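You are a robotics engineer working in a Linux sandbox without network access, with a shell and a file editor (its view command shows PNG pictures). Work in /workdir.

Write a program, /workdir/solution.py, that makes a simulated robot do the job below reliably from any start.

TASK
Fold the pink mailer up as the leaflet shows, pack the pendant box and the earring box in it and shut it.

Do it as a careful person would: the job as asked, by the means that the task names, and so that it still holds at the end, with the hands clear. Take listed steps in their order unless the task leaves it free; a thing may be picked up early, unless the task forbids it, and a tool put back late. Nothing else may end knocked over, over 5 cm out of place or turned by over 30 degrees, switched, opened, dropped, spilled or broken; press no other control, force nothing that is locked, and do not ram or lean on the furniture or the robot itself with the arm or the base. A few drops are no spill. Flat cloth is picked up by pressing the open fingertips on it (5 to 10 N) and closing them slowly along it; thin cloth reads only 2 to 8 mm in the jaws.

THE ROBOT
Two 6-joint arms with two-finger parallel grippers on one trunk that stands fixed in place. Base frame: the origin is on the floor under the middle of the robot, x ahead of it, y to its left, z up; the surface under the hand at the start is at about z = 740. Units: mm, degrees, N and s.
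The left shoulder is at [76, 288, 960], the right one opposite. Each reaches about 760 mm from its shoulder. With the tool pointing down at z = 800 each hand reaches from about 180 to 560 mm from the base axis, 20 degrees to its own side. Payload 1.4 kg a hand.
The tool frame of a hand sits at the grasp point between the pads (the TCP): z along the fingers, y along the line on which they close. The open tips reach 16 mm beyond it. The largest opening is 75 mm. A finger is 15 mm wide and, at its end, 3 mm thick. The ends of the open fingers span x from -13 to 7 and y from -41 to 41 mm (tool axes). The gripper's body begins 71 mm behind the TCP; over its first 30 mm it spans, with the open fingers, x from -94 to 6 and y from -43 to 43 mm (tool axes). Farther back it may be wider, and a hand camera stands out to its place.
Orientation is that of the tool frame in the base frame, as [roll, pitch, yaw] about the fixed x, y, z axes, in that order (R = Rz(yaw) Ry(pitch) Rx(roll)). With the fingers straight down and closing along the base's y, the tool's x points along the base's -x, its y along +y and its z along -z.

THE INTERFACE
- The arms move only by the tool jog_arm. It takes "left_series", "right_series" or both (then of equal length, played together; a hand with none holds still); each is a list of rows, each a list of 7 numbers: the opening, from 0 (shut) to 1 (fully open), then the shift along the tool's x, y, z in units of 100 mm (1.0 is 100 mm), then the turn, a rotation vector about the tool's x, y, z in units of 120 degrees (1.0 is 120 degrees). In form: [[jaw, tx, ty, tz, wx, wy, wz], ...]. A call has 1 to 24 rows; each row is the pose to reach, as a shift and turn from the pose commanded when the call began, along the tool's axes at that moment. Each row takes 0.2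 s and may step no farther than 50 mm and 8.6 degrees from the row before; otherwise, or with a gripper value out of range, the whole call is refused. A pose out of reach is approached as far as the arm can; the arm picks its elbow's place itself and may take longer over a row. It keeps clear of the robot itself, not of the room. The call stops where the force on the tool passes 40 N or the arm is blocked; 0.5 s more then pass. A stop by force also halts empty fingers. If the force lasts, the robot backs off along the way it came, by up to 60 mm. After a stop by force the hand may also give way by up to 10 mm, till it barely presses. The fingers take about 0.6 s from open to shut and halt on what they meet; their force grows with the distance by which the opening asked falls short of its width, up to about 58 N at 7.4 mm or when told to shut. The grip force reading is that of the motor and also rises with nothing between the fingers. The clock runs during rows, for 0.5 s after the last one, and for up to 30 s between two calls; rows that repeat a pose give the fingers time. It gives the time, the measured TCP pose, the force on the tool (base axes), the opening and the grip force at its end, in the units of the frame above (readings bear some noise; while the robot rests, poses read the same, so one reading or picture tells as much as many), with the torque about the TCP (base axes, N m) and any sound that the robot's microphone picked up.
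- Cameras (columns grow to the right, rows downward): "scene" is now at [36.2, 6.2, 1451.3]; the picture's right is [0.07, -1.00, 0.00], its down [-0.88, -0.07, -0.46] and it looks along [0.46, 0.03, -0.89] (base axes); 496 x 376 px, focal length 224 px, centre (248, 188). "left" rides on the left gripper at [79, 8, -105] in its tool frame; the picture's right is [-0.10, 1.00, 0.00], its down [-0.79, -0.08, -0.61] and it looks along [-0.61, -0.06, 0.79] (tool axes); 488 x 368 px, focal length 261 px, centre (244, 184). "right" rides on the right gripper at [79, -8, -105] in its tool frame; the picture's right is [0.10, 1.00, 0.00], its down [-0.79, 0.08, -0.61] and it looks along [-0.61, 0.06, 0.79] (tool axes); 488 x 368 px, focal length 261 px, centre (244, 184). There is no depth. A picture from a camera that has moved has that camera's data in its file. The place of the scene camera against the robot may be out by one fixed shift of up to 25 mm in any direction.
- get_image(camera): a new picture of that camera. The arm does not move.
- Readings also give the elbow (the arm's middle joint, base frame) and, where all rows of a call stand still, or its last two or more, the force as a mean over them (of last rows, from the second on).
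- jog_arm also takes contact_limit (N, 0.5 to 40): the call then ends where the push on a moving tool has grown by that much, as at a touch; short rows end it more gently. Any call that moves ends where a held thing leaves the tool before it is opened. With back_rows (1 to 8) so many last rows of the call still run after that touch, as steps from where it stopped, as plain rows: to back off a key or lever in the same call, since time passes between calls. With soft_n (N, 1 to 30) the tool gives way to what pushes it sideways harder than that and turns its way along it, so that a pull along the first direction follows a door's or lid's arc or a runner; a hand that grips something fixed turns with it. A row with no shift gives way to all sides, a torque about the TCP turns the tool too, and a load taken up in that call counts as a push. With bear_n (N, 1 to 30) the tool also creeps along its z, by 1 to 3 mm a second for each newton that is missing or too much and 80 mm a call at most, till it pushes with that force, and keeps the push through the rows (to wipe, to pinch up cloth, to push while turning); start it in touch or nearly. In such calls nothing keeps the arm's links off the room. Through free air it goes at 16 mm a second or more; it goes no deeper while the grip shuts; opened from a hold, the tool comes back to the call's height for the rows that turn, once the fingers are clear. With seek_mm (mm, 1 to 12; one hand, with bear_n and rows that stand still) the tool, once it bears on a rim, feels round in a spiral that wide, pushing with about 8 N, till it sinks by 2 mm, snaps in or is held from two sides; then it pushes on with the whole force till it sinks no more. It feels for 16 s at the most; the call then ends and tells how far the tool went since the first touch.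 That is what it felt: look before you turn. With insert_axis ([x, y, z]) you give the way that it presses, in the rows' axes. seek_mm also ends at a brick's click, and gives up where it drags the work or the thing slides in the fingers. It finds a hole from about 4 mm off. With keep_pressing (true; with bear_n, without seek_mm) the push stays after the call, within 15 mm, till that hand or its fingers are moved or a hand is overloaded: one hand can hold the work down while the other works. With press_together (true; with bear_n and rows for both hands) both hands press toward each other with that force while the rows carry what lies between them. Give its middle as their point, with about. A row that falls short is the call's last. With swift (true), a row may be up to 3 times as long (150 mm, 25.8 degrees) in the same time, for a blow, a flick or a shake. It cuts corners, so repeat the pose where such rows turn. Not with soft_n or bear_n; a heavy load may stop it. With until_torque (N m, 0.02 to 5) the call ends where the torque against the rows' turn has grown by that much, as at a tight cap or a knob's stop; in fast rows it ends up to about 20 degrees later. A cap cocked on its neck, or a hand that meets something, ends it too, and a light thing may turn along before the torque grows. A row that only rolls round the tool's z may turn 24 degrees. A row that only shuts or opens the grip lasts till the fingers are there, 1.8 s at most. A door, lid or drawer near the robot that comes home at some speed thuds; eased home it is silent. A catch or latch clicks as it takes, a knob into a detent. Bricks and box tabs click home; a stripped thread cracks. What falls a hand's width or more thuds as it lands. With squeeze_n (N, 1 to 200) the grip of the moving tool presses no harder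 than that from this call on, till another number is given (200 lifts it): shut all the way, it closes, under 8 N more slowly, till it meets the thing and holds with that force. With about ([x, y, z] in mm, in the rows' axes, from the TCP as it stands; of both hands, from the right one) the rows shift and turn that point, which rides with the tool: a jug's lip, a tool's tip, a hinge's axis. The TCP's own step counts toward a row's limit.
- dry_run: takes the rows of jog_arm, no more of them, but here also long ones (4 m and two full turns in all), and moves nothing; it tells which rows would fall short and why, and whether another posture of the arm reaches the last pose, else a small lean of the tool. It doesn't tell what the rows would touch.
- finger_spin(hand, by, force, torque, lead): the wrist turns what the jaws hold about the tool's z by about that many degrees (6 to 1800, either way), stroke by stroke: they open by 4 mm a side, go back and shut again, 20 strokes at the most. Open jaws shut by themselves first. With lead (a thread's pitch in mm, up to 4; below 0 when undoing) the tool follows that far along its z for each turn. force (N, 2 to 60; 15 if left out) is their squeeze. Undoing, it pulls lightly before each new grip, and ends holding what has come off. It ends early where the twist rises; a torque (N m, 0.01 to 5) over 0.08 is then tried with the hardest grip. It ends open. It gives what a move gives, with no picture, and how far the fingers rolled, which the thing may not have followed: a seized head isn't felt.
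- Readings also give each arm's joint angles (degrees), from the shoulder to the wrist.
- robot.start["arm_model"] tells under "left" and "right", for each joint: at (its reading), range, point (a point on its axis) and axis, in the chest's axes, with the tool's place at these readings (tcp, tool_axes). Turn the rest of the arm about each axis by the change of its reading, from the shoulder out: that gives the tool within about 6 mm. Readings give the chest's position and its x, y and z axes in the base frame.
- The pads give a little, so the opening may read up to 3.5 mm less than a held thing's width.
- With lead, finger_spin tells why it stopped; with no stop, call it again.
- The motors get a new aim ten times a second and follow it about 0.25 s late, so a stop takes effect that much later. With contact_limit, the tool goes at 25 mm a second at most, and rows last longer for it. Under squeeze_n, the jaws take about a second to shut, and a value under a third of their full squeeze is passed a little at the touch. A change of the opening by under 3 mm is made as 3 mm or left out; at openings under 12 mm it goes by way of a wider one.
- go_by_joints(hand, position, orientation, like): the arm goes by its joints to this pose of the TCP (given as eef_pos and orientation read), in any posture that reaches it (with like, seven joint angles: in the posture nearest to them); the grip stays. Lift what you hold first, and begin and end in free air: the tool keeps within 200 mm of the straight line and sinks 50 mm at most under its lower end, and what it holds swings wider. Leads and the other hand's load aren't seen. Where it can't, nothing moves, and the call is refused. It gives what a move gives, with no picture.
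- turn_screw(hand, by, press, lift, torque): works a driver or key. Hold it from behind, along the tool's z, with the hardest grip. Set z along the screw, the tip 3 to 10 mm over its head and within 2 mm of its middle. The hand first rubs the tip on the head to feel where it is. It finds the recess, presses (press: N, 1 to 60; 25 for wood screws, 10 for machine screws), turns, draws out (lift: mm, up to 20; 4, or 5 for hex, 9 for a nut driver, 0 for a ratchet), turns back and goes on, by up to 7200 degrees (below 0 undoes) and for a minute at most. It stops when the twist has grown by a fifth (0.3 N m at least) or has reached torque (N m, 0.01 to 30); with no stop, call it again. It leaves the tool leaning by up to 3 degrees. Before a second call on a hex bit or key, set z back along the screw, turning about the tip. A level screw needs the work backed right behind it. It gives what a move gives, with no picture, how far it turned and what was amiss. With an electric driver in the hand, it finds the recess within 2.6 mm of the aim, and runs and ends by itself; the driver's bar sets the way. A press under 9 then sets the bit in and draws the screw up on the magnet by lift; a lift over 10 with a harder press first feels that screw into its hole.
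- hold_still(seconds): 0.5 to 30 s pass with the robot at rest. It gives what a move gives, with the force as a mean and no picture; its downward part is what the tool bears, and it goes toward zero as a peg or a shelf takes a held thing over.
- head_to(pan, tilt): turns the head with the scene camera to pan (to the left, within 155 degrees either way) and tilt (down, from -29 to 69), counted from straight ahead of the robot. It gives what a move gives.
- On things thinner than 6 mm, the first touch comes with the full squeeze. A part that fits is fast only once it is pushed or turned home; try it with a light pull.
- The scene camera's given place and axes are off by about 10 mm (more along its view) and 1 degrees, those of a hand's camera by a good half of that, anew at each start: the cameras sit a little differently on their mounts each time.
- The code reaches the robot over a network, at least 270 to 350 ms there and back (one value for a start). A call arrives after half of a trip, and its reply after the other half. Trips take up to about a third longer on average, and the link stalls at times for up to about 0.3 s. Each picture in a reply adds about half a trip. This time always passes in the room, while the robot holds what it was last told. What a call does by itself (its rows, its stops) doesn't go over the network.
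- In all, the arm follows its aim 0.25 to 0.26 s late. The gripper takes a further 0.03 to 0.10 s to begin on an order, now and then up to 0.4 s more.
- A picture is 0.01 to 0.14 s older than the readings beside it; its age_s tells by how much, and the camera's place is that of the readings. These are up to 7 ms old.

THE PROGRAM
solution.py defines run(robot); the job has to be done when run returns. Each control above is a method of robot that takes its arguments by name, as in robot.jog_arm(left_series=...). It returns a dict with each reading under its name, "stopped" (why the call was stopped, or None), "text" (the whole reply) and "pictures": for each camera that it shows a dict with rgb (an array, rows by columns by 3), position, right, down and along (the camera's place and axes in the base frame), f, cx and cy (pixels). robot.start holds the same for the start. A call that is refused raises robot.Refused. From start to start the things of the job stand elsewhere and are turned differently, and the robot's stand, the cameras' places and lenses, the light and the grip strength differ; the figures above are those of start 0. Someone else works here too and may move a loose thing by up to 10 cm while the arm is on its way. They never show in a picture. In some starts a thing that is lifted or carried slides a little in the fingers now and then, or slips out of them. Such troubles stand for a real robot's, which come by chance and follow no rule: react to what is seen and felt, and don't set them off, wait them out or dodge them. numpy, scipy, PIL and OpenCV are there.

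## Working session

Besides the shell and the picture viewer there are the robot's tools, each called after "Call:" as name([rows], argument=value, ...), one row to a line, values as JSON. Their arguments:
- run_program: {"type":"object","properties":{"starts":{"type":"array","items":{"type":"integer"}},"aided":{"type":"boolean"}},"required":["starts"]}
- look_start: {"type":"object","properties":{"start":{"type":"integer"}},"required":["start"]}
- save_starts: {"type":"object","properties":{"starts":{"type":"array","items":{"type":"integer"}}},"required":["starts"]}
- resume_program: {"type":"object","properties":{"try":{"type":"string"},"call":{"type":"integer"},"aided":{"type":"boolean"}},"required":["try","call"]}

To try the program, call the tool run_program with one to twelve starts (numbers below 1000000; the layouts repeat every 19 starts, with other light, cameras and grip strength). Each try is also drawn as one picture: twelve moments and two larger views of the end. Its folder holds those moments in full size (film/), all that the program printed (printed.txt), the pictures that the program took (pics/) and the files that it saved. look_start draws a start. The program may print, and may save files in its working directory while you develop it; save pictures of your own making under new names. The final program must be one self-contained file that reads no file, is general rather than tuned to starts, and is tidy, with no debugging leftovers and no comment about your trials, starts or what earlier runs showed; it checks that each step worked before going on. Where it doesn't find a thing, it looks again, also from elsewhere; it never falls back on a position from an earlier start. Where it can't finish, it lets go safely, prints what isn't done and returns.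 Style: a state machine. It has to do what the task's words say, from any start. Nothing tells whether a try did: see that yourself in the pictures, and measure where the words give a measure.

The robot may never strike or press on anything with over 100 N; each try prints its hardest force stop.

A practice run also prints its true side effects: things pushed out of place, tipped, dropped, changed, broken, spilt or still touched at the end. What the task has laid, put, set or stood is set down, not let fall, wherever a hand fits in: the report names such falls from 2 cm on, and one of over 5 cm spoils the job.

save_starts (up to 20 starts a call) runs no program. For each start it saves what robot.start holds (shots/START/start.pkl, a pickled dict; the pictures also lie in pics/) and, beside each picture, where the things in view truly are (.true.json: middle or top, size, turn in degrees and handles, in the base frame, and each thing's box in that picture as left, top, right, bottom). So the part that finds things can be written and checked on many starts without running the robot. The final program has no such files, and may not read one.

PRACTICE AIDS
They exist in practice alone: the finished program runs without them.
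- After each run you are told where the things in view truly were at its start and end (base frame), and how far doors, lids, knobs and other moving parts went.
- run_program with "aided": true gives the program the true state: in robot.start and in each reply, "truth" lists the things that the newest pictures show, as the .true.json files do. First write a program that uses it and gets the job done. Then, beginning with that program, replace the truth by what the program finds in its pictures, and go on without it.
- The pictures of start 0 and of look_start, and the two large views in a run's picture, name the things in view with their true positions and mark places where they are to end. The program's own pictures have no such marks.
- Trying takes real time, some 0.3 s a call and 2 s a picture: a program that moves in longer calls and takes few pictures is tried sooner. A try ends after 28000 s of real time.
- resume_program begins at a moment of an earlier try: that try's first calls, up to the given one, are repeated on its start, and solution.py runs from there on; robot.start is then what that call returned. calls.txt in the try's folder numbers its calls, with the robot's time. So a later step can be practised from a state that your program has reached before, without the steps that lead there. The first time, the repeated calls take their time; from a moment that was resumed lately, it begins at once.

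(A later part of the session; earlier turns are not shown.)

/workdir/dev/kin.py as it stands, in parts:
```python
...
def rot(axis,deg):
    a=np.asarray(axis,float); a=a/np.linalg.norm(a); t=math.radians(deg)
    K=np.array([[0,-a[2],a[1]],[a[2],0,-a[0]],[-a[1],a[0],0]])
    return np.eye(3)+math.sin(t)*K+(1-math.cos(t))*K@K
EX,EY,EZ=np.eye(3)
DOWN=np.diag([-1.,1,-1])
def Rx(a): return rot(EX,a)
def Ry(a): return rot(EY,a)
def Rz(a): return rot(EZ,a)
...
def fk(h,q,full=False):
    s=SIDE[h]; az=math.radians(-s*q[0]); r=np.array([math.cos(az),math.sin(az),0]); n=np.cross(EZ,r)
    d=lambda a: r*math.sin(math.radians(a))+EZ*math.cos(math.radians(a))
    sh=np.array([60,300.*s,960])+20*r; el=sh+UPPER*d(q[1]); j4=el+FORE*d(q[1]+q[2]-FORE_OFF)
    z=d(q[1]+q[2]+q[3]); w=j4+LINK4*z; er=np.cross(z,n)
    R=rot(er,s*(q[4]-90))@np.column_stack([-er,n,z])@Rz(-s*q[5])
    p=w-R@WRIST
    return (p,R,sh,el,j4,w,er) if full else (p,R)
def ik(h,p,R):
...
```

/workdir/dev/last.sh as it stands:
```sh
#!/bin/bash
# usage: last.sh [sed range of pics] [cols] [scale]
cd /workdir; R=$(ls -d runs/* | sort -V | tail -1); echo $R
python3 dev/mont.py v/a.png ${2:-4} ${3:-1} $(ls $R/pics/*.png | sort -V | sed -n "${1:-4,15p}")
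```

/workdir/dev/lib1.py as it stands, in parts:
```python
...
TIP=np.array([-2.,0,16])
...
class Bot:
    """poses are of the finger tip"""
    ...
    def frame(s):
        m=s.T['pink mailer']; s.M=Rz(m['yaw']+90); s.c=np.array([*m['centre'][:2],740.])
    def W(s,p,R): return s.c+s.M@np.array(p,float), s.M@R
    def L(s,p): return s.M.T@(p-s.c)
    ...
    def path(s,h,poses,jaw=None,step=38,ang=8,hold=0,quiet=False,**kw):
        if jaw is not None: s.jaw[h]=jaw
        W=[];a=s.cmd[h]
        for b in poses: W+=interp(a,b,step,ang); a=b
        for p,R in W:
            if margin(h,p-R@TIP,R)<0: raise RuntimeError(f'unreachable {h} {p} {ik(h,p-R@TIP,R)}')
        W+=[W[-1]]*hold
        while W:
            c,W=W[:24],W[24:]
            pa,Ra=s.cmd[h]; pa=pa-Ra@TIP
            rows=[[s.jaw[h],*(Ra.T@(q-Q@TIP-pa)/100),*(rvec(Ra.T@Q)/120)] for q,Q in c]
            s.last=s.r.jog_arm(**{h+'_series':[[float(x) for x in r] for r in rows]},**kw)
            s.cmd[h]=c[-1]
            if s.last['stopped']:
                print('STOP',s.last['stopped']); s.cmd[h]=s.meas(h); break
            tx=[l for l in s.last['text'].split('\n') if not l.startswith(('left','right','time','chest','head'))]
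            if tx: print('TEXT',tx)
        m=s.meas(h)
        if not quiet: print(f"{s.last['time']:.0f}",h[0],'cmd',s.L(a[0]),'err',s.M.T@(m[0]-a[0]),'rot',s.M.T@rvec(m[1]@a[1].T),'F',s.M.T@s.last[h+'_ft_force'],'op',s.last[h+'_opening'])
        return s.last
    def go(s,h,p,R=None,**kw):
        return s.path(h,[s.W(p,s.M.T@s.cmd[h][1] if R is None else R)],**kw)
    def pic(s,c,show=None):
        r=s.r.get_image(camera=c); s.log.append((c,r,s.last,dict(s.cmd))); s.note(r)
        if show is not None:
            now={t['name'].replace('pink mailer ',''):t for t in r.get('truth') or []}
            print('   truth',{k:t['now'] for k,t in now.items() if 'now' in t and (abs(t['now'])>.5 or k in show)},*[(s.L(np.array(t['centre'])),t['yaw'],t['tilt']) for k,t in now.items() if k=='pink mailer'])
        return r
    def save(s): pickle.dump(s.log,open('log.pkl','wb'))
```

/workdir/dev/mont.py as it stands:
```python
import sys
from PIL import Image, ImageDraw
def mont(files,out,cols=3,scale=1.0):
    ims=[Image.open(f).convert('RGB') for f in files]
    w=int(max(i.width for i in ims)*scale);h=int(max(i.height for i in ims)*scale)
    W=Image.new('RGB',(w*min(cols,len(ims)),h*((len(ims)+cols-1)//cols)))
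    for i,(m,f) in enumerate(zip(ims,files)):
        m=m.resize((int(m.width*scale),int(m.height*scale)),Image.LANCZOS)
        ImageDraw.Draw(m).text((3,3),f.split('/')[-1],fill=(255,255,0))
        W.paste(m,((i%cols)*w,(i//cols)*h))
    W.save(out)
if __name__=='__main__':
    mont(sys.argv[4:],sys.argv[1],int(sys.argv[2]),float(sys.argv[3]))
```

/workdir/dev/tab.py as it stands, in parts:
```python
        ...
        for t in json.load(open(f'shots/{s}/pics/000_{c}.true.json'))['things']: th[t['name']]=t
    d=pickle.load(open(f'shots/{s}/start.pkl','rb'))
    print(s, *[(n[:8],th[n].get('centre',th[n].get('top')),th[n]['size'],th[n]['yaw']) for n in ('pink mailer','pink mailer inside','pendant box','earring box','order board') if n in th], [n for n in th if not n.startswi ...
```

View /workdir/v/a.png

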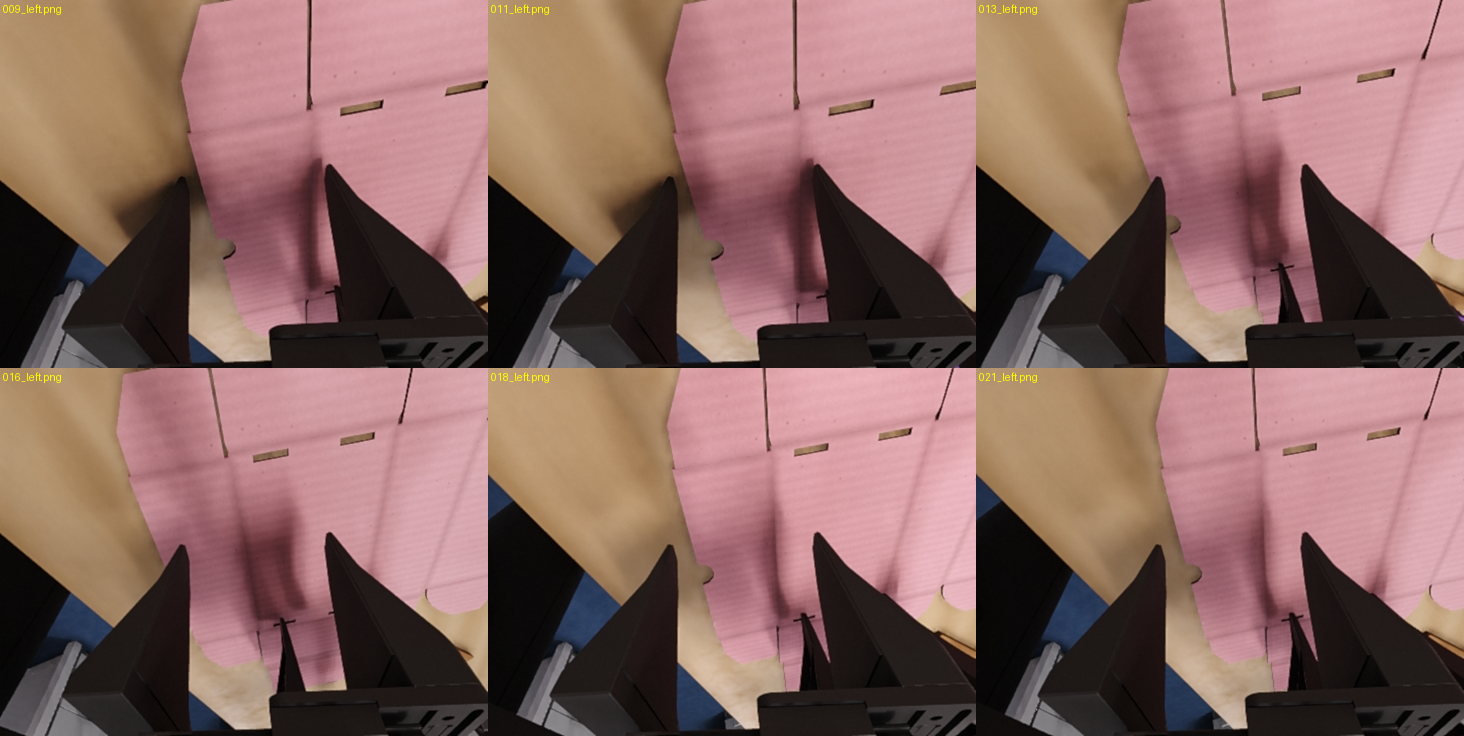

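```bash
cd /workdir; sed -i "s/            s.cmd\[h\]=c\[-1\]/            s.cmd[h]=c[-1]; s.log.append(('jog',h,s.last,dict(s.cmd)))/" dev/lib1.py; cat > dev/e1.py <<'E'
def run(robot):
    b=Bot(robot); b.frame()
    try: exp(b)
    finally: b.save()
def exp(b):
  R0=Rz(-90)@DOWN
  for sq,z,t0,steps in ((12,-32,-4,(0,4,8,14,22)),(8,-32,-4,(22,)),(20,-45,-4,(22,))):
    b.go('left',[-88,40,60],Ry(t0)@R0,jaw=1,squeeze_n=200,quiet=True)
    b.pic('left',[]); b.frame()
    b.go('left',[-88,40,8],quiet=True); b.go('left',[-88,40,z])
    b.go('left',[-88,40,z],jaw=0,squeeze_n=sq,hold=2); print(b.last['left_finger_force'])
    w=b.last['left_opening']
    A=np.array([-88+w/2,40,z])
    for a in steps:
        b.go('left',A+Ry(a-t0)@[-w/2,0,0],Ry(a)@R0); b.pic('left',['front wall'])
    b.go('left',b.L(b.cmd['left'][0]),jaw=1,hold=3,quiet=True); b.pic('left',['front wall'])
    b.go('left',[-70,40,100],R0,quiet=True)
E
cat dev/kin.py dev/lib1.py dev/e1.py > solution.py
```

```text
(no output)
```

Call:
run_program(starts=[4], aided=true)

```text
start 4: the program ran to its end; ended at 61 s after 38 calls; force stops 0; side effects: none; picture: runs/007_start4/film.png
truly, at the start (base frame, mm): pink mailer middle [424.0, -25.0, 741.0], turned -105.0 degrees; pendant box middle [517.0, -282.0, 757.0], turned -56.0 degrees; pink mailer inside top [428.0, -26.0, 743.0], turned -105.0 degrees; earring box middle [430.0, -341.0, 757.0], turned -56.0 degrees; pink mailer left inner wall middle [472.0, 158.0, 741.0], turned to 0.0 degrees (shut 90.0, open 0.0); pink mailer left front ear middle [370.0, 101.0, 741.0], turned to -0.0 degrees (shut 90.0, open 0.0); pink mailer left wall top middle [463.0, 125.0, 741.0], turned to 0.0 degrees (shut 90.0, open 0.0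); pink mailer left outer wall middle [454.0, 91.0, 741.0], turned to -0.0 degrees (shut 90.0, open 0.0); order board middle [476.0, -310.0, 744.0], turned -56.0 degrees; pink mailer right inner wall middle [376.0, -208.0, 741.0], turned to 0.0 degrees (shut 90.0, open 0.0); pink mailer right wall top middle [384.0, -175.0, 741.0], turned to 0.0 degrees (shut 90.0, open 0.0); pink mailer front wall middle [341.0, -3.0, 741.0], turned to 0.0 degrees (shut 90.0, open 0.0)
truly, at the end (base frame, mm): pink mailer middle [420.0, -21.0, 742.0], turned -105.0 degrees; pendant box middle [517.0, -282.0, 757.0], turned -56.0 degrees; pink mailer inside top [424.0, -22.0, 743.0], turned -105.0 degrees; earring box middle [430.0, -341.0, 757.0], turned -56.0 degrees; pink mailer front wall middle [338.0, 1.0, 743.0], turned to 3.2 degrees (shut 90.0, open 0.0); pink mailer left front ear middle [367.0, 106.0, 743.0], turned to 0.2 degrees (shut 90.0, open 0.0); pink mailer left outer wall middle [452.0, 95.0, 742.0], turned to 0.1 degrees (shut 90.0, open 0.0); pink mailer left wall top middle [461.0, 128.0, 742.0], turned to -0.0 degrees (shut 90.0, open 0.0); pink mailer right front ear middle [311.0, -104.0, 743.0], turned to 0.2 degrees (shut 90.0, open 0.0); pink mailer left inner wall middle [470.0, 161.0, 742.0], turned to -0.0 degrees (shut 90.0, open 0.0); pink mailer back wall middle [503.0, -43.0, 742.0], turned to -0.4 degrees (shut 90.0, open 0.0); pink mailer left back ear middle [530.0, 62.0, 742.0], turned to 0.0 degrees (shut 90.0, open 0.0); pink mailer right outer wall middle [389.0, -137.0, 742.0], turned to 0.1 degrees (shut 90.0, open 0.0); pink mailer right wall top middle [380.0, -171.0, 742.0], turned to -0.0 degrees (shut 90.0, open 0.0); pink mailer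 right back ear middle [473.0, -148.0, 742.0], turned to 0.1 degrees (shut 90.0, open 0.0); pink mailer lid middle [584.0, -65.0, 742.0], turned to 0.2 degrees (shut 90.0, open 0.0)
truly, parts that move: pink mailer left inner wall turns from 90 (shut) to 0 (open) degrees: 0 at the start, 0 to 0 on the way, -0 at the end; pink mailer left front ear turns from 90 (shut) to 0 (open) degrees: -0 at the start, -0 to 0.2 on the way, 0.2 at the end; pink mailer left wall top turns from 90 (shut) to 0 (open) degrees: 0 at the start, 0 to 0 on the way, -0 at the end; pink mailer left outer wall turns from 90 (shut) to 0 (open) degrees: -0 at the start, -0 to 0.1 on the way, 0.1 at the end; pink mailer right inner wall turns from 90 (shut) to 0 (open) degrees: 0 at the start, 0 to 0 on the way, -0 at the end; pink mailer right wall top turns from 90 (shut) to 0 (open) degrees: 0 at the start, 0 to 0 on the way, -0 at the end; pink mailer front wall turns from 90 (shut) to 0 (open) degrees: 0 at the start, 0 to 11.3 on the way, 3.2 at the end; pink mailer right front ear turns from 90 (shut) to 0 (open) degrees: -0 at the start, -0 to 0.2 on the way, 0.2 at the end
   truth {} (array([0., 0., 1.]), -105.0, 0)
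6 l cmd [-88.  40. -32.] err [ 0.5 -0.6 33.6] rot [ 0.3 -0.1 -0. ] F [-0.4 -0.8 16.9] op 75.1
13 l cmd [-88.  40. -32.] err [-6.   1.6 32.5] rot [1.3 0.6 0.6] F [-5.3  0.2 17.3] op 52.4
9.7
14 l cmd [-87.9  40.  -30.2] err [-6.4  1.9 31.9] rot [2.3 0.  0.5] F [-8.8  0.8 15.5] op 52.4
   truth {'front wall': 3.4} (array([-1. , -0.3,  2. ]), -105.0, 0)
15 l cmd [-87.7  40.  -28.4] err [-6.1  1.7 32.7] rot [2.2 0.2 0.2] F [-6.9  0.7 14.8] op 52.4
   truth {'front wall': 7.6} (array([-1. , -0.3,  2. ]), -105.0, 0)
17 l cmd [-87.4  40.  -26.6] err [-5.9  1.8 33.3] rot [2.2 0.  0.1] F [-7.1  0.6 14. ] op 52.4
   truth {'front wall': 11.3} (array([-1. , -0.3,  2. ]), -105.0, 0)
19 l cmd [-86.7  40.  -23.9] err [-1.2  0.4 30.4] rot [ 1.5 -0.2  0.2] F [ 4.1 -2.1 11.4] op 37.4
   truth {'front wall': 0.0} (array([-2.9, -0.8,  2. ]), -105.0, 0)
21 l cmd [-85.3  40.  -20.5] err [ 5.3  0.3 23.1] rot [ 0.8 -1.2  0.1] F [-5.7  1.8  7.9] op 0.0
   truth {'front wall': 0.0} (array([-9.2, -0.4,  2. ]), -104.0, 0)
   truth {'front wall': 0.0} (array([-8.2, -0.1,  2. ]), -104.0, 0)
   truth {} (array([-5.3,  0.6,  2. ]), -105.0, 0)
30 l cmd [-88.  40. -32.] err [ 2.8 -0.7 33.6] rot [ 0.  -0.5  0. ] F [-3.6  1.  18.4] op 74.8
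36 l cmd [-88.  40. -32.] err [-1.7  0.9 32.6] rot [1.  0.8 0.6] F [-4.3 -0.3 17.9] op 61.2
6.9
39 l cmd [-84.9  40.  -18.6] err [ 1.   0.9 28.8] rot [ 1.2 -0.4  0.3] F [-3.2  2.4 11.3] op 43.9
   truth {'front wall': 0.0} (array([-3.2,  0.2,  2. ]), -104.0, 0)
   truth {'front wall': 0.1} (array([-4.1, -0.1,  2. ]), -104.0, 0)
   truth {} (array([-1.2,  0.7,  2. ]), -105.0, 0)
47 l cmd [-88.  40. -45.] err [ 1.8  0.5 45.4] rot [0.4 0.3 0. ] F [-4.5  2.3 24. ] op 75.1
54 l cmd [-88.  40. -45.] err [-6.4  1.4 44.3] rot [2.6 0.9 0.9] F [-8.7 -0.  24.3] op 54.1
16.3
56 l cmd [-85.3  40.  -33.1] err [-0.9  0.8 40.9] rot [1.6 0.3 0.4] F [ 3.7 -2.5 13.7] op 33.0
   truth {'front wall': 0.8, 'back wall': -1.0} (array([-5.1, -0.3,  2. ]), -104.0, 1)
   truth {'front wall': 0.8, 'back wall': -1.1} (array([-6.3,  0.4,  2. ]), -104.0, 1)
```

```bash
cd /workdir; dev/last.sh 5,12p 4; cat runs/007*/printed.txt | head -20
```

```text
runs/007_start4
   truth {} (array([0., 0., 1.]), -105.0, 0)
6 l cmd [-88.  40. -32.] err [ 0.5 -0.6 33.6] rot [ 0.3 -0.1 -0. ] F [-0.4 -0.8 16.9] op 75.1
13 l cmd [-88.  40. -32.] err [-6.   1.6 32.5] rot [1.3 0.6 0.6] F [-5.3  0.2 17.3] op 52.4
9.7
14 l cmd [-87.9  40.  -30.2] err [-6.4  1.9 31.9] rot [2.3 0.  0.5] F [-8.8  0.8 15.5] op 52.4
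   truth {'front wall': 3.4} (array([-1. , -0.3,  2. ]), -105.0, 0)
15 l cmd [-87.7  40.  -28.4] err [-6.1  1.7 32.7] rot [2.2 0.2 0.2] F [-6.9  0.7 14.8] op 52.4
   truth {'front wall': 7.6} (array([-1. , -0.3,  2. ]), -105.0, 0)
17 l cmd [-87.4  40.  -26.6] err [-5.9  1.8 33.3] rot [2.2 0.  0.1] F [-7.1  0.6 14. ] op 52.4
   truth {'front wall': 11.3} (array([-1. , -0.3,  2. ]), -105.0, 0)
19 l cmd [-86.7  40.  -23.9] err [-1.2  0.4 30.4] rot [ 1.5 -0.2  0.2] F [ 4.1 -2.1 11.4] op 37.4
   truth {'front wall': 0.0} (array([-2.9, -0.8,  2. ]), -105.0, 0)
21 l cmd [-85.3  40.  -20.5] err [ 5.3  0.3 23.1] rot [ 0.8 -1.2  0.1] F [-5.7  1.8  7.9] op 0.0
   truth {'front wall': 0.0} (array([-9.2, -0.4,  2. ]), -104.0, 0)
   truth {'front wall': 0.0} (array([-8.2, -0.1,  2. ]), -104.0, 0)
   truth {} (array([-5.3,  0.6,  2. ]), -105.0, 0)
30 l cmd [-88.  40. -32.] err [ 2.8 -0.7 33.6] rot [ 0.  -0.5  0. ] F [-3.6  1.  18.4] op 74.8
36 l cmd [-88.  40. -32.] err [-1.7  0.9 32.6] rot [1.  0.8 0.6] F [-4.3 -0.3 17.9] op 61.2
6.9
39 l cmd [-84.9  40.  -18.6] err [ 1.   0.9 28.8] rot [ 1.2 -0.4  0.3] F [-3.2  2.4 11.3] op 43.9
```

View /workdir/v/a.png

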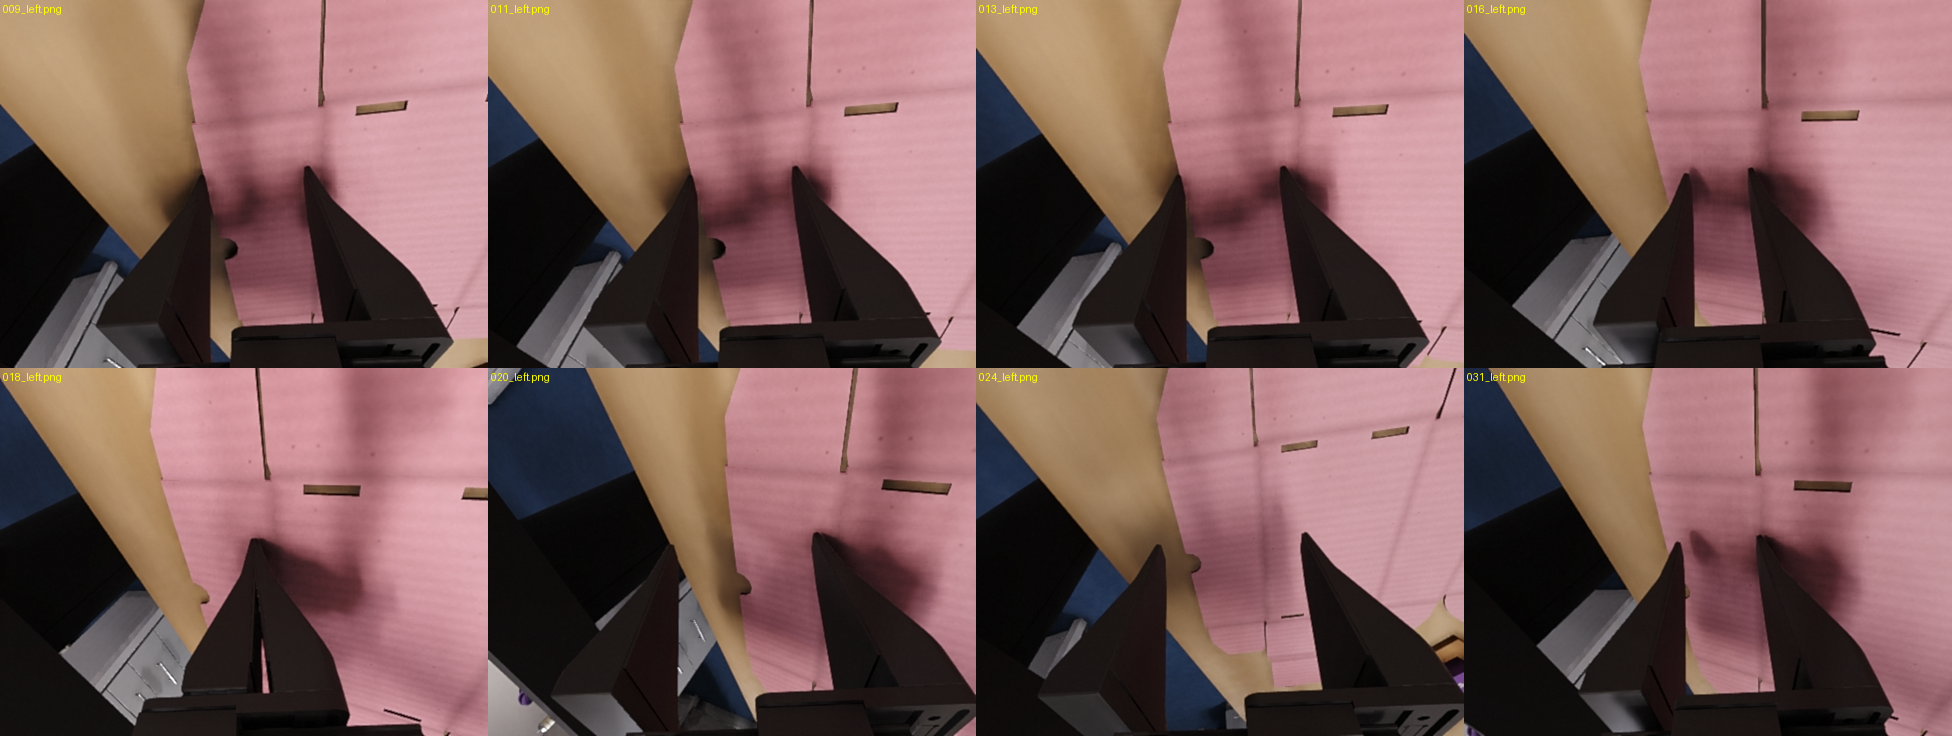

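```bash
cd /workdir; cat > dev/e1.py <<'E'
def run(robot):
    b=Bot(robot); b.frame()
    try: exp(b)
    finally: b.save()
def exp(b):
    R0=Rz(-90)@DOWN; t0=-4; z=-28; Y=65
    b.go('left',[-88,Y,60],Ry(t0)@R0,jaw=1,quiet=True)
    RR=Ry(-52)@Rz(90)@DOWN
    b.go('right',[-140,-70,100],RR,jaw=0)
    b.go('right',[-135,-70,15]);b.go('right',[-130,-70,4])
    b.go('left',[-88,Y,8],quiet=True); b.go('left',[-88,Y,z])
    b.go('left',[-88,Y,z],jaw=0,squeeze_n=8,hold=2); print(b.last['left_finger_force'])
    w=b.last['left_opening']
    A=np.array([-88+w/2,Y,z])
    a=5
    b.go('left',A+Ry(a-t0)@[-w/2,0,0],Ry(a)@R0); b.pic('right',['front wall'])
    b.go('right',[-100,-70,3]); b.pic('right',['front wall'])
    b.go('left',b.L(b.cmd['left'][0]),jaw=1,hold=3,squeeze_n=200); b.pic('right',['front wall'])
    b.go('left',[-70,Y,60],R0,quiet=True)
    RL=Rx(-25)@R0
    b.go('left',[10,50,60],RL,quiet=True);b.go('left',[10,50,10],RL);b.go('left',[10,56,-15],RL)
    b.pic('right',['front wall'])
    def arc(a,r=45): return [-54-r*np.cos(np.radians(a))-4*np.sin(np.radians(a)),-70,r*np.sin(np.radians(a))]
    for a in (25,45,70,90,115):
        b.path('right',[b.W(arc(x),RR) for x in range(10,a+1,15)]+[b.W(arc(a),RR)]); b.pic('right',['front wall'])
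        b.path('right',[b.W(arc(x),RR) for x in range(a,9,-15)]+[b.W(arc(8),RR)]); b.pic('right',['front wall'])
    b.r.hold_still(seconds=20); b.pic('right',['front wall'])
E
cat dev/kin.py dev/lib1.py dev/e1.py > solution.py
```

```text
(no output)
```

Call:
run_program(starts=[4], aided=true)

```text
start 4: the program ran to its end; ended at 70 s after 40 calls; force stops 1, the hardest at 40 N; side effects: mailer is still touched; picture: runs/008_start4/film.png
truly, at the start (base frame, mm): pink mailer middle [424.0, -25.0, 741.0], turned -105.0 degrees; pendant box middle [517.0, -282.0, 757.0], turned -56.0 degrees; pink mailer inside top [428.0, -26.0, 743.0], turned -105.0 degrees; earring box middle [430.0, -341.0, 757.0], turned -56.0 degrees; pink mailer left inner wall middle [472.0, 158.0, 741.0], turned to 0.0 degrees (shut 90.0, open 0.0); pink mailer left front ear middle [370.0, 101.0, 741.0], turned to -0.0 degrees (shut 90.0, open 0.0); pink mailer left wall top middle [463.0, 125.0, 741.0], turned to 0.0 degrees (shut 90.0, open 0.0); pink mailer left outer wall middle [454.0, 91.0, 741.0], turned to -0.0 degrees (shut 90.0, open 0.0); order board middle [476.0, -310.0, 744.0], turned -56.0 degrees; pink mailer right inner wall middle [376.0, -208.0, 741.0], turned to 0.0 degrees (shut 90.0, open 0.0); pink mailer right wall top middle [384.0, -175.0, 741.0], turned to 0.0 degrees (shut 90.0, open 0.0); pink mailer front wall middle [341.0, -3.0, 741.0], turned to 0.0 degrees (shut 90.0, open 0.0)
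truly, at the end (base frame, mm): pink mailer middle [428.0, -26.0, 741.0], turned -106.0 degrees; pendant box middle [517.0, -282.0, 757.0], turned -56.0 degrees; pink mailer inside top [432.0, -27.0, 743.0], turned -106.0 degrees; earring box middle [430.0, -341.0, 757.0], turned -56.0 degrees; pink mailer left outer wall middle [460.0, 90.0, 742.0], turned to 0.0 degrees (shut 90.0, open 0.0); pink mailer left back ear middle [538.0, 56.0, 742.0], turned to 0.0 degrees (shut 90.0, open 0.0); pink mailer left wall top middle [469.0, 123.0, 742.0], turned to -0.0 degrees (shut 90.0, open 0.0); pink mailer back wall middle [510.0, -49.0, 741.0], turned to 0.0 degrees (shut 90.0, open 0.0); pink mailer left front ear middle [376.0, 101.0, 742.0], turned to 0.1 degrees (shut 90.0, open 0.0); pink mailer front wall middle [346.0, -3.0, 742.0], turned to 0.0 degrees (shut 90.0, open 0.0); pink mailer left inner wall middle [479.0, 156.0, 742.0], turned to -0.0 degrees (shut 90.0, open 0.0); pink mailer left lid wing middle [618.0, 25.0, 742.0], turned to 0.0 degrees (shut 90.0, open 0.0); pink mailer lid middle [591.0, -71.0, 742.0], turned to 0.0 degrees (shut 90.0, open 0.0); pink mailer right outer wall middle [396.0, -141.0, 742.0], turned to 0.0 degrees (shut 90.0, open 0.0); pink mailer right back ear middle [480.0, -153.0, 742.0], turned to 0.0 degrees (shut 90.0, open 0.0); pink mailer right front ear middle [318.0, -108.0, 742.0], turned to 0.0 degrees (shut 90.0, open 0.0)
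truly, parts that move: pink mailer left inner wall turns from 90 (shut) to 0 (open) degrees: 0 at the start, 0 to 0 on the way, -0 at the end; pink mailer left front ear turns from 90 (shut) to 0 (open) degrees: -0 at the start, -0 to 0.1 on the way, 0.1 at the end; pink mailer left wall top turns from 90 (shut) to 0 (open) degrees: 0 at the start, 0 to 0 on the way, -0 at the end; pink mailer left outer wall turns from 90 (shut) to 0 (open) degrees: -0 at the start, -0 to -0 on the way, 0 at the end; pink mailer right inner wall turns from 90 (shut) to 0 (open) degrees: 0 at the start, 0 to 0 on the way, -0 at the end; pink mailer right wall top turns from 90 (shut) to 0 (open) degrees: 0 at the start, 0 to 0 on the way, -0 at the end; pink mailer front wall turns from 90 (shut) to 0 (open) degrees: 0 at the start, 0 to 8.3 on the way, 0 at the end; pink mailer left back ear turns from 90 (shut) to 0 (open) degrees: 0 at the start, 0 to 0 on the way, 0 at the end
[-0.  -0.3  0. ] F [-0.3 -0.1  1.5] op 74.5
TEXT ['stops so far: 1, the hardest at 40 N']
23 l cmd [ 10.  56. -15.] err [ 4.3 -6.3 23.2] rot [-1.  -0.7 -0.1] F [-4.6  1.3  8.3] op 74.5
   truth {'front wall': 0.0} (array([ 3.2, -0.2,  1. ]), -106.0, 0)
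TEXT ['stops so far: 1, the hardest at 40 N']
25 r cmd [-96.5 -70.   19. ] err [  15.5 -263.8  138. ] rot [ 17.4  22.5 -36.2] F [ 0.6  0.6 -0.7] op 0.0
   truth {'front wall': 0.0} (array([ 3.2, -0.2,  1. ]), -106.0, 0)
TEXT ['stops so far: 1, the hardest at 40 N']
27 r cmd [-99.1 -70.    6.3] err [  14.7 -256.6  144.3] rot [ 17.9  22.5 -36.1] F [ 0.7 -1.4  2.1] op 0.0
   truth {'front wall': 0.0} (array([ 3.2, -0.2,  1. ]), -106.0, 0)
TEXT ['stops so far: 1, the hardest at 40 N']
29 r cmd [-88.6 -70.   31.8] err [  18.5 -273.2  134.3] rot [ 17.6  22.3 -36.2] F [ 0.1  0.9 -2.3] op 0.0
   truth {'front wall': 0.0} (array([ 3.2, -0.2,  1. ]), -106.0, 0)
TEXT ['stops so far: 1, the hardest at 40 N']
32 r cmd [-99.1 -70.    6.3] err [  15.1 -256.1  144.1] rot [ 17.9  22.6 -36.1] F [ 0.  -0.4  0.6] op 0.0
   truth {'front wall': 0.0} (array([ 3.2, -0.2,  1. ]), -106.0, 0)
TEXT ['stops so far: 1, the hardest at 40 N']
34 r cmd [-73.1 -70.   42.3] err [  15.3 -286.   125. ] rot [ 17.4  22.6 -36.3] F [-1.4 -0.4 -0.9] op 0.0
   truth {'front wall': 0.0} (array([ 3.2, -0.2,  1. ]), -106.0, 0)
TEXT ['stops so far: 1, the hardest at 40 N']
36 r cmd [-99.1 -70.    6.3] err [  14.9 -256.2  144.7] rot [ 18.   22.6 -36.1] F [ 0.6 -0.3  1.2] op 0.0
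   truth {'front wall': 0.0} (array([4.1, 0.1, 1. ]), -106.0, 0)
TEXT ['stops so far: 1, the hardest at 40 N']
39 r cmd [-58. -70.  45.] err [  12.6 -292.4  120. ] rot [ 17.5  22.4 -36.3] F [-3.1 -0.  -0.2] op 0.0
   truth {'front wall': 0.0} (array([4.1, 0.1, 1. ]), -106.0, 0)
TEXT ['stops so far: 1, the hardest at 40 N']
42 r cmd [-99.1 -70.    6.3] err [  15.1 -255.4  143.7] rot [ 17.9  22.5 -36.1] F [ 0.9 -0.6  0.7] op 0.0
   truth {'front wall': 0.0} (array([4.1, 0.1, 1. ]), -106.0, 0)
TEXT ['stops so far: 1, the hardest at 40 N']
45 r cmd [-38.6 -70.   40.8] err [   7.9 -300.6  113.3] rot [ 17.7  22.1 -36.2] F [-0.5  0.9  1.1] op 0.0
   truth {'front wall': 0.0} (array([4.1, 0.1, 1. ]), -106.0, 0)
TEXT ['stops so far: 1, the hardest at 40 N']
48 r cmd [-99.1 -70.    6.3] err [  14.6 -256.6  144.5] rot [ 17.9  22.5 -36.1] F [ 0.7 -0.4  1. ] op 0.0
   truth {'front wall': 0.0} (array([4.1, 0.1, 1. ]), -106.0, 0)
   truth {'front wall': 0.0} (array([4.1, 0.1, 1. ]), -106.0, 0)
```

```bash
cd /workdir; dev/last.sh 4,15p 4; cat runs/008*/printed.txt | head -20
```

```text
runs/008_start4
6 r cmd [-140.  -70.  100.] err [  32.1 -239.8   60.9] rot [ 17.7  22.5 -36.2] F [ 0.2 -0.8  0.2] op 0.0
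7 r cmd [-135.  -70.   15.] err [  27.1 -239.8  145.9] rot [ 17.7  22.5 -36.2] F [ 0.1 -1.   0.1] op 0.0
8 r cmd [-130.  -70.    4.] err [  22.1 -239.8  156.8] rot [ 17.7  22.5 -36.2] F [ 0.2 -0.1  1.1] op 0.0
STOP stopped in row 1 (left hand): the force on the tool passed its limit at 40 N (the readings are from after the stop); the commanded pose is now the measured one
10 l cmd [-88.  65. -28.] err [ 0.6  0.5 31.8] rot [-0.2 -0.3  0.4] F [-0.3 -1.3  1.2] op 75.1
TEXT ['stops so far: 1, the hardest at 40 N']
12 l cmd [-88.  65. -28.] err [-4.   0.4 28.9] rot [1.  0.7 0.2] F [-6.2  1.4 17.1] op 58.8
3.5
TEXT ['stops so far: 1, the hardest at 40 N']
14 l cmd [-87.6  65.  -23.4] err [-5.2  1.3 28.4] rot [ 1.9 -0.1  0.7] F [-5.8  0.5 13.3] op 54.7
   truth {'front wall': 8.3} (array([-1. , -0.3,  2. ]), -105.0, 0)
TEXT ['stops so far: 1, the hardest at 40 N']
15 r cmd [-100.  -70.    3.] err [  14.  -253.8  145.7] rot [ 17.8  22.2 -36. ] F [0.5 1.8 1.9] op 0.0
   truth {'front wall': 8.3} (array([-1. , -0.3,  2. ]), -105.0, 0)
TEXT ['stops so far: 1, the hardest at 40 N']
17 l cmd [-87.6  65.  -23.4] err [-11.5   2.1  29.5] rot [1.9 1.7 0.8] F [-5.4 -0.5 13.8] op 74.1
   truth {'front wall': 0.1} (array([1. , 0.3, 2. ]), -105.0, 0)
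TEXT ['stops so far: 1, the hardest at 40 N']
TEXT ['stops so far: 1, the hardest at 40 N']
TEXT ['stops so far: 1, the hardest at 40 N']
```

View /workdir/v/a.png

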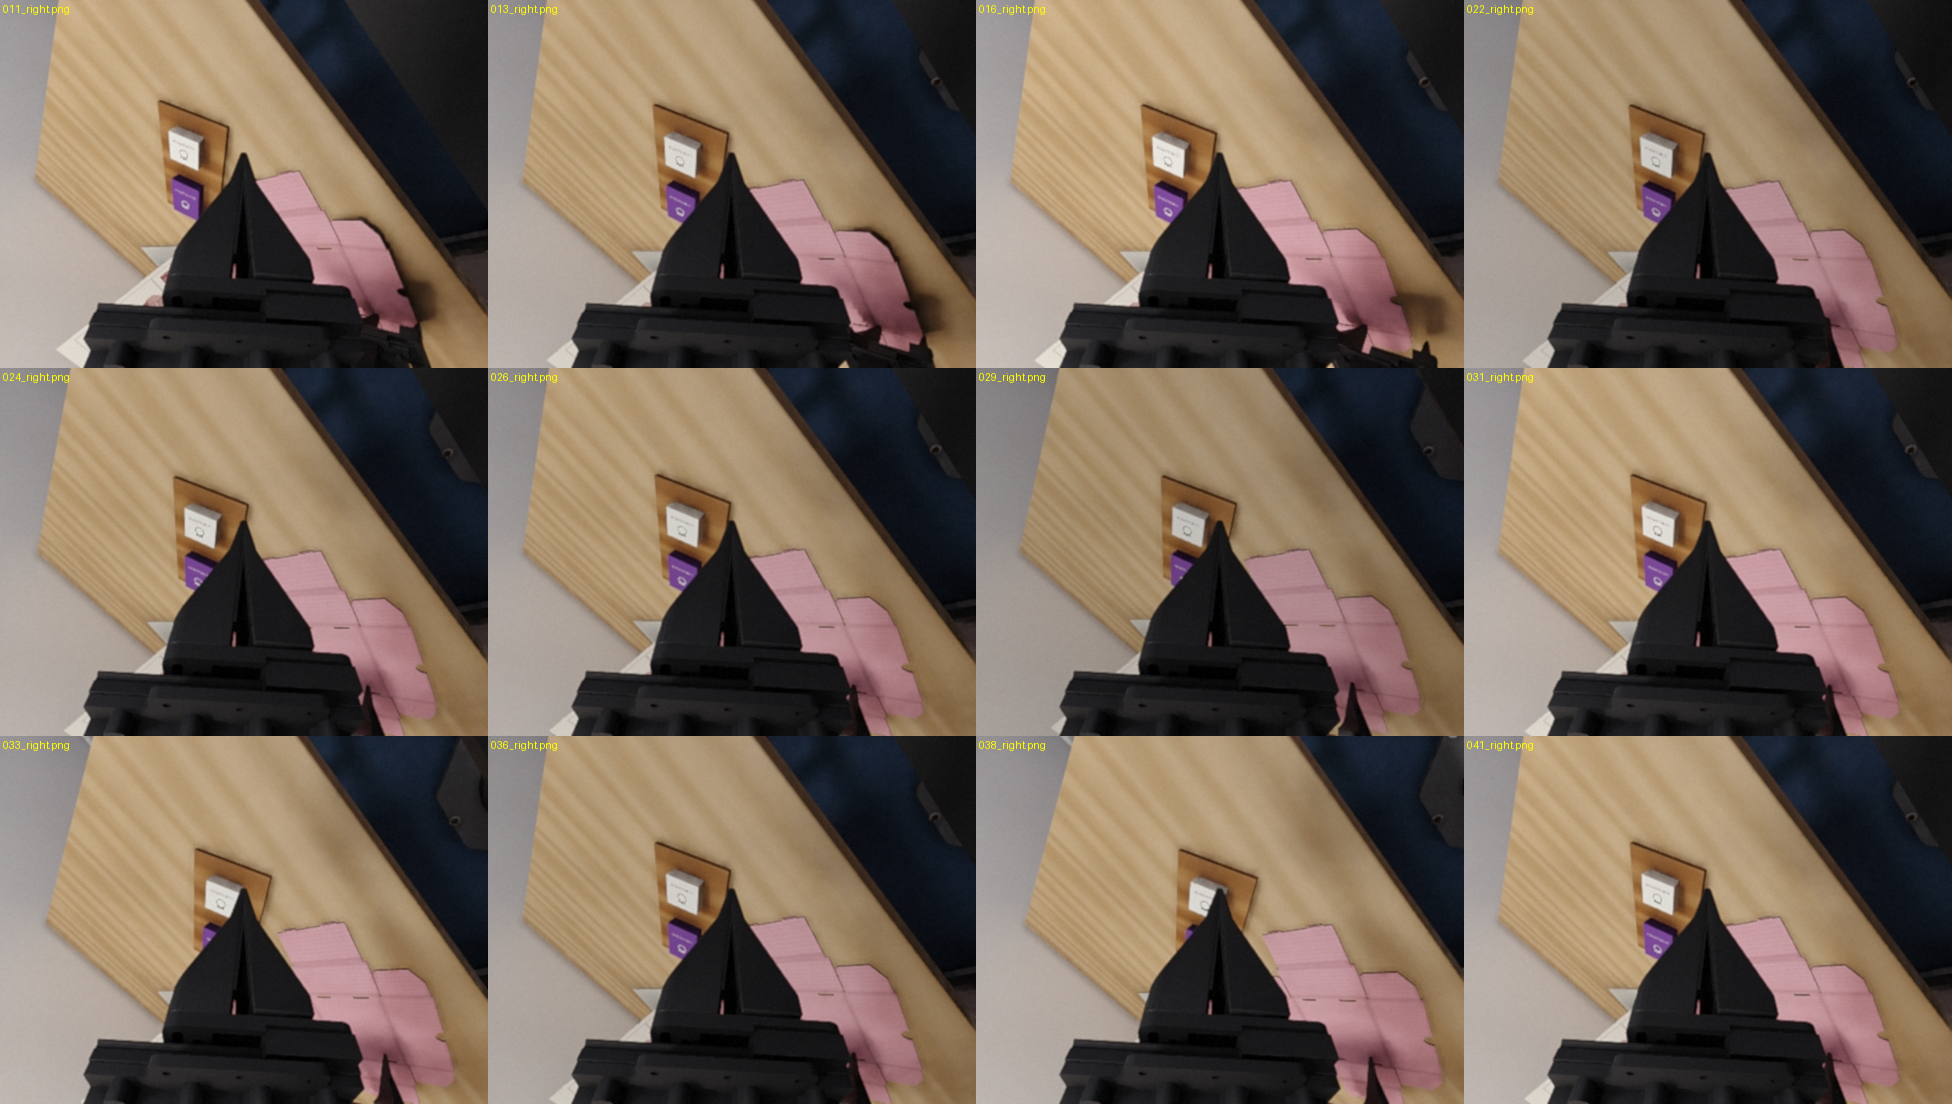

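```bash
cd /workdir; python3 - <<'E'
import pickle
L=pickle.load(open('runs/008_start4/log.pkl','rb'))
print([l for l in L[1][2]['text'].split('\n') if 'short' in l or 'keep' in l or 'not' in l], [k for k in L[1][2]])
print([l for l in L[2][2]['text'].split('\n') if 'short' in l or 'keep' in l or 'not' in l], L[2][2]['right_joint angles'])
import numpy as np
for s,pts in ((0,[(48,338),(62,232),(400,253),(440,376)]),(1,[(70,346),(90,238),(400,226),(431,324)])):
  p=pickle.load(open(f'shots/{s}/start.pkl','rb'))['pictures']['scene']
  for u,v in pts:
    r=p['along']+p['right']*(u-p['cx'])/p['f']+p['down']*(v-p['cy'])/p['f']
    print([np.round(p['position']+r*(z-p['position'][2])/r[2]).tolist() for z in (866,893)])
s=open('dev/lib1.py').read()
s=s.replace("""            tx=[l for l in s.last['text'].split('\\n') if not l.startswith(('left','right','time','chest','head'))]
            if tx: print('TEXT',tx)
""","""            tx=[l for l in s.last['text'].split('\\n') if l.split(':')[0] not in s.last and not l.startswith('stops so') and 'allow a turn' not in l]
            if tx: print('TEXT',tx)
            if 'short' in s.last['text']: raise RuntimeError('short')
""")
s=s.replace("    def go(s","""    def fly(s,h,p,R,**kw):
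        p,R=s.W(p,R); a=s.cmd[h]
        q0=ik(h,a[0]-a[1]@TIP,a[1]); q1=ik(h,p-R@TIP,R); n=int(np.abs(q1-q0).max()/5)+1
        P=[fk(h,q0+(q1-q0)*k/n) for k in range(1,n+1)]
        return s.path(h,[(x+Q@TIP,Q) for x,Q in P],step=45,**kw)
    def go(s""")
open('dev/lib1.py','w').write(s)
s=open('dev/e1.py').read()
s=s.replace("b.go('right',[-140,-70,100],RR,jaw=0)","b.fly('right',[-100,-150,150],DOWN,jaw=0); b.fly('right',[-140,-70,60],RR)").replace("b.go('left',[-88,Y,z])\n","b.go('left',[-88,Y,z],step=6)\n").replace("b.go('left',[10,56,-15],RL)","b.go('left',[10,56,-15],RL,step=6)")
s=s.replace("b.go('left',[-88,Y,60],Ry(t0)@R0,jaw=1,quiet=True)","b.fly('left',[-88,Y,60],Ry(t0)@R0,jaw=1,quiet=True)")
open('dev/e1.py','w').write(s)
E
cat dev/kin.py dev/lib1.py dev/e1.py > solution.py
```

```text
["right hand out of reach, approached as far as the arm can: row 7 (row 7: the arm would meet the robot's body; short by 28.0 mm and 5.0 degrees)"] ['stopped', 'text', 'time', 'left_eef_pos', 'left_orientation', 'left_ft_force', 'left_ft_torque', 'left_opening', 'left_finger_force', 'left_joint angles', 'left_elbow', 'right_eef_pos', 'right_orientation', 'right_ft_force', 'right_ft_torque', 'right_opening', 'right_finger_force', 'right_joint angles', 'right_elbow', 'right hand out of reach, approached as far as the arm can', "right joints allow a turn about the tool's z of", 'chest position', 'chest axes', 'head pan, tilt', 'truth', 'pictures']
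["right hand out of reach, approached as far as the arm can: row 1 (row 1: the arm would meet the robot's body; short by 29.0 mm and 0.0 degrees)"] [27.3, -26.7, 0.0, 142.7, 51.0, 113.6, -9.3]
[[-60.0, 437.0, 866.0], [-55.0, 417.0, 893.0]]
[[172.0, 515.0, 866.0], [165.0, 491.0, 893.0]]
[[183.0, -373.0, 866.0], [176.0, -355.0, 893.0]]
[[-63.0, -396.0, 866.0], [-58.0, -377.0, 893.0]]
[[-67.0, 417.0, 866.0], [-62.0, 397.0, 893.0]]
[[184.0, 439.0, 866.0], [177.0, 419.0, 893.0]]
[[161.0, -462.0, 866.0], [155.0, -441.0, 893.0]]
[[-80.0, -442.0, 866.0], [-74.0, -422.0, 893.0]]
```

Call:
run_program(starts=[4], aided=true)

```text
start 4: the program crashed; ended at 13 s after 4 calls; force stops 0; side effects: none; picture: runs/009_start4/film.png
truly, at the start (base frame, mm): pink mailer middle [424.0, -25.0, 741.0], turned -105.0 degrees; pendant box middle [517.0, -282.0, 757.0], turned -56.0 degrees; pink mailer inside top [428.0, -26.0, 743.0], turned -105.0 degrees; earring box middle [430.0, -341.0, 757.0], turned -56.0 degrees; pink mailer left inner wall middle [472.0, 158.0, 741.0], turned to 0.0 degrees (shut 90.0, open 0.0); pink mailer left front ear middle [370.0, 101.0, 741.0], turned to -0.0 degrees (shut 90.0, open 0.0); pink mailer left wall top middle [463.0, 125.0, 741.0], turned to 0.0 degrees (shut 90.0, open 0.0); pink mailer left outer wall middle [454.0, 91.0, 741.0], turned to -0.0 degrees (shut 90.0, open 0.0); order board middle [476.0, -310.0, 744.0], turned -56.0 degrees; pink mailer right inner wall middle [376.0, -208.0, 741.0], turned to 0.0 degrees (shut 90.0, open 0.0); pink mailer right wall top middle [384.0, -175.0, 741.0], turned to 0.0 degrees (shut 90.0, open 0.0); pink mailer front wall middle [341.0, -3.0, 741.0], turned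 to 0.0 degrees (shut 90.0, open 0.0)
truly, at the end (base frame, mm): pink mailer middle [424.0, -25.0, 741.0], turned -105.0 degrees; pendant box middle [517.0, -282.0, 757.0], turned -56.0 degrees; pink mailer inside top [428.0, -26.0, 743.0], turned -105.0 degrees; earring box middle [430.0, -341.0, 757.0], turned -56.0 degrees; pink mailer left front ear middle [370.0, 101.0, 741.0], turned to -0.0 degrees (shut 90.0, open 0.0); pink mailer front wall middle [341.0, -3.0, 741.0], turned to 0.0 degrees (shut 90.0, open 0.0); pink mailer left outer wall middle [454.0, 91.0, 741.0], turned to -0.0 degrees (shut 90.0, open 0.0); pink mailer left wall top middle [463.0, 125.0, 741.0], turned to 0.0 degrees (shut 90.0, open 0.0); pink mailer right front ear middle [315.0, -109.0, 741.0], turned to -0.0 degrees (shut 90.0, open 0.0); pink mailer left inner wall middle [472.0, 158.0, 741.0], turned to 0.0 degrees (shut 90.0, open 0.0); pink mailer right wall top middle [384.0, -175.0, 741.0], turned to 0.0 degrees (shut 90.0, open 0.0); pink mailer right outer wall middle [393.0, -141.0, 741.0], turned to -0.0 degrees (shut 90.0, open 0.0); pink mailer right inner wall middle [376.0, -208.0, 741.0], turned to 0.0 degrees (shut 90.0, open 0.0); pink mailer left back ear middle [533.0, 59.0, 741.0], turned to 0.0 degrees (shut 90.0, open 0.0); pink mailer back wall middle [507.0, -47.0, 741.0], turned to -0.0 degrees (shut 90.0, open 0.0); pink mailer left lid wing middle [613.0, 29.0, 741.0], turned to 0.0 degrees (shut 90.0, open 0.0)
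truly, parts that move: pink mailer left inner wall turns from 90 (shut) to 0 (open) degrees: 0 at the start, 0 to 0 on the way, 0 at the end; pink mailer left front ear turns from 90 (shut) to 0 (open) degrees: -0 at the start, -0 to -0 on the way, -0 at the end; pink mailer left wall top turns from 90 (shut) to 0 (open) degrees: 0 at the start, 0 to 0 on the way, 0 at the end; pink mailer left outer wall turns from 90 (shut) to 0 (open) degrees: -0 at the start, -0 to -0 on the way, -0 at the end; pink mailer right inner wall turns from 90 (shut) to 0 (open) degrees: 0 at the start, 0 to 0 on the way, 0 at the end; pink mailer right wall top turns from 90 (shut) to 0 (open) degrees: 0 at the start, 0 to 0 on the way, 0 at the end; pink mailer front wall turns from 90 (shut) to 0 (open) degrees: 0 at the start, 0 to 0 on the way, 0 at the end; pink mailer left back ear turns from 90 (shut) to 0 (open) degrees: 0 at the start, 0 to 0 on the way, 0 at the end
11 r cmd [-100. -150.  150.] err [-1.1 -0.9  1.4] rot [0.1 0.  0.1] F [ 2.8  1.6 -0.1] op 0.0
Traceback (most recent call last):
  File "solution.py", line 104, in run
    try: exp(b)
         ~~~^^^
  File "solution.py", line 110, in exp
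    b.fly('right',[-100,-150,150],DOWN,jaw=0); b.fly('right',[-140,-70,60],RR)
                                               ~~~~~^^^^^^^^^^^^^^^^^^^^^^^^^^
  File "solution.py", line 92, in fly
    return s.path(h,[(x+Q@TIP,Q) for x,Q in P],step=45,**kw)
           ~~~~~~^^^^^^^^^^^^^^^^^^^^^^^^^^^^^^^^^^^^^^^^^^^
  File "solution.py", line 84, in path
    if 'short' in s.last['text']: raise RuntimeError('short')
                                  ^^^^^^^^^^^^^^^^^^^^^^^^^^^
RuntimeError: short
```

```bash
cd /workdir; cat >> dev/lib1.py <<'E'
def tool(cam,lean=0,az=0):
    """cam: azimuth of the camera side when upright; the wrist leans by lean toward azimuth az"""
    return rot(Rz(az+90)@EX,lean)@Rz(cam-180)@DOWN
E
python3 - <<'E'
s=open('dev/e1.py').read()
s=s.replace("RR=Ry(-52)@Rz(90)@DOWN","RR=tool(-30,45,-120)").replace("[-140,-70,60]","[-140,-90,60]").replace("[-135,-70,15]","[-138,-90,15]").replace("[-130,-70,4]","[-130,-88,5]").replace("[-100,-70,3]","[-100,-70,4]")
open('dev/e1.py','w').write(s)
import sys
exec(open('dev/kin.py').read()+open('dev/lib1.py').read())
for cam in (-30,-210,150,180):
  R=Rz(-15)@tool(cam,45,-120); p=np.array([424,-25,740])+Rz(-15)@[-130,-88,5]
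  print(ik('right',p-R@TIP,R))
E
```

```text
[ 59.7  34.7 166.8 -65.5 100.3 -79.5]
[ 33.7  35.1 167.4 -66.9  82.   81.9]
[ 33.7  35.1 167.4 -66.9  82.   81.9]
[ 36.1  27.8 165.1 -57.5  83.7  53.7]
```

```bash
cd /workdir; cat > dev/top.py <<'E'
import pickle,numpy as np,cv2
def top(p,z=741,res=3.,x=(100,1000),y=(-600,750)):
    X,Y=np.meshgrid(np.arange(x[1],x[0],-res),np.arange(y[1],y[0],-res),indexing='ij')
    P=np.stack([X,Y,np.full_like(X,z)],-1)-p['position']
    d=P@p['along']; u=p['cx']+p['f']*(P@p['right'])/d-.5; v=p['cy']+p['f']*(P@p['down'])/d-.5
    return cv2.remap(p['rgb'],u.astype('f4'),v.astype('f4'),cv2.INTER_LINEAR)
if __name__=='__main__':
    T=[]
    for s in range(20):
        p=pickle.load(open(f'shots/{s%19}/start.pkl','rb'))['pictures']['scene']
        im=top(p,res=3.5).copy()
        f=lambda x,y:(int((750-y)/3.5),int((1000-x)/3.5))
        for sg in (1,-1): cv2.circle(im,f(60,300*sg),int(540/3.5),(0,255,255),1)
        cv2.line(im,f(175,430),f(175,-430),(255,0,0),1)
        cv2.putText(im,str(s),(3,15),0,.5,(255,255,0),2)
        T.append(im)
    cv2.imwrite('v/a.png',np.vstack([np.hstack(T[i:i+5]) for i in range(0,20,5)])[...,::-1])
E
python3 dev/top.py
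```

```text
(no output)
```

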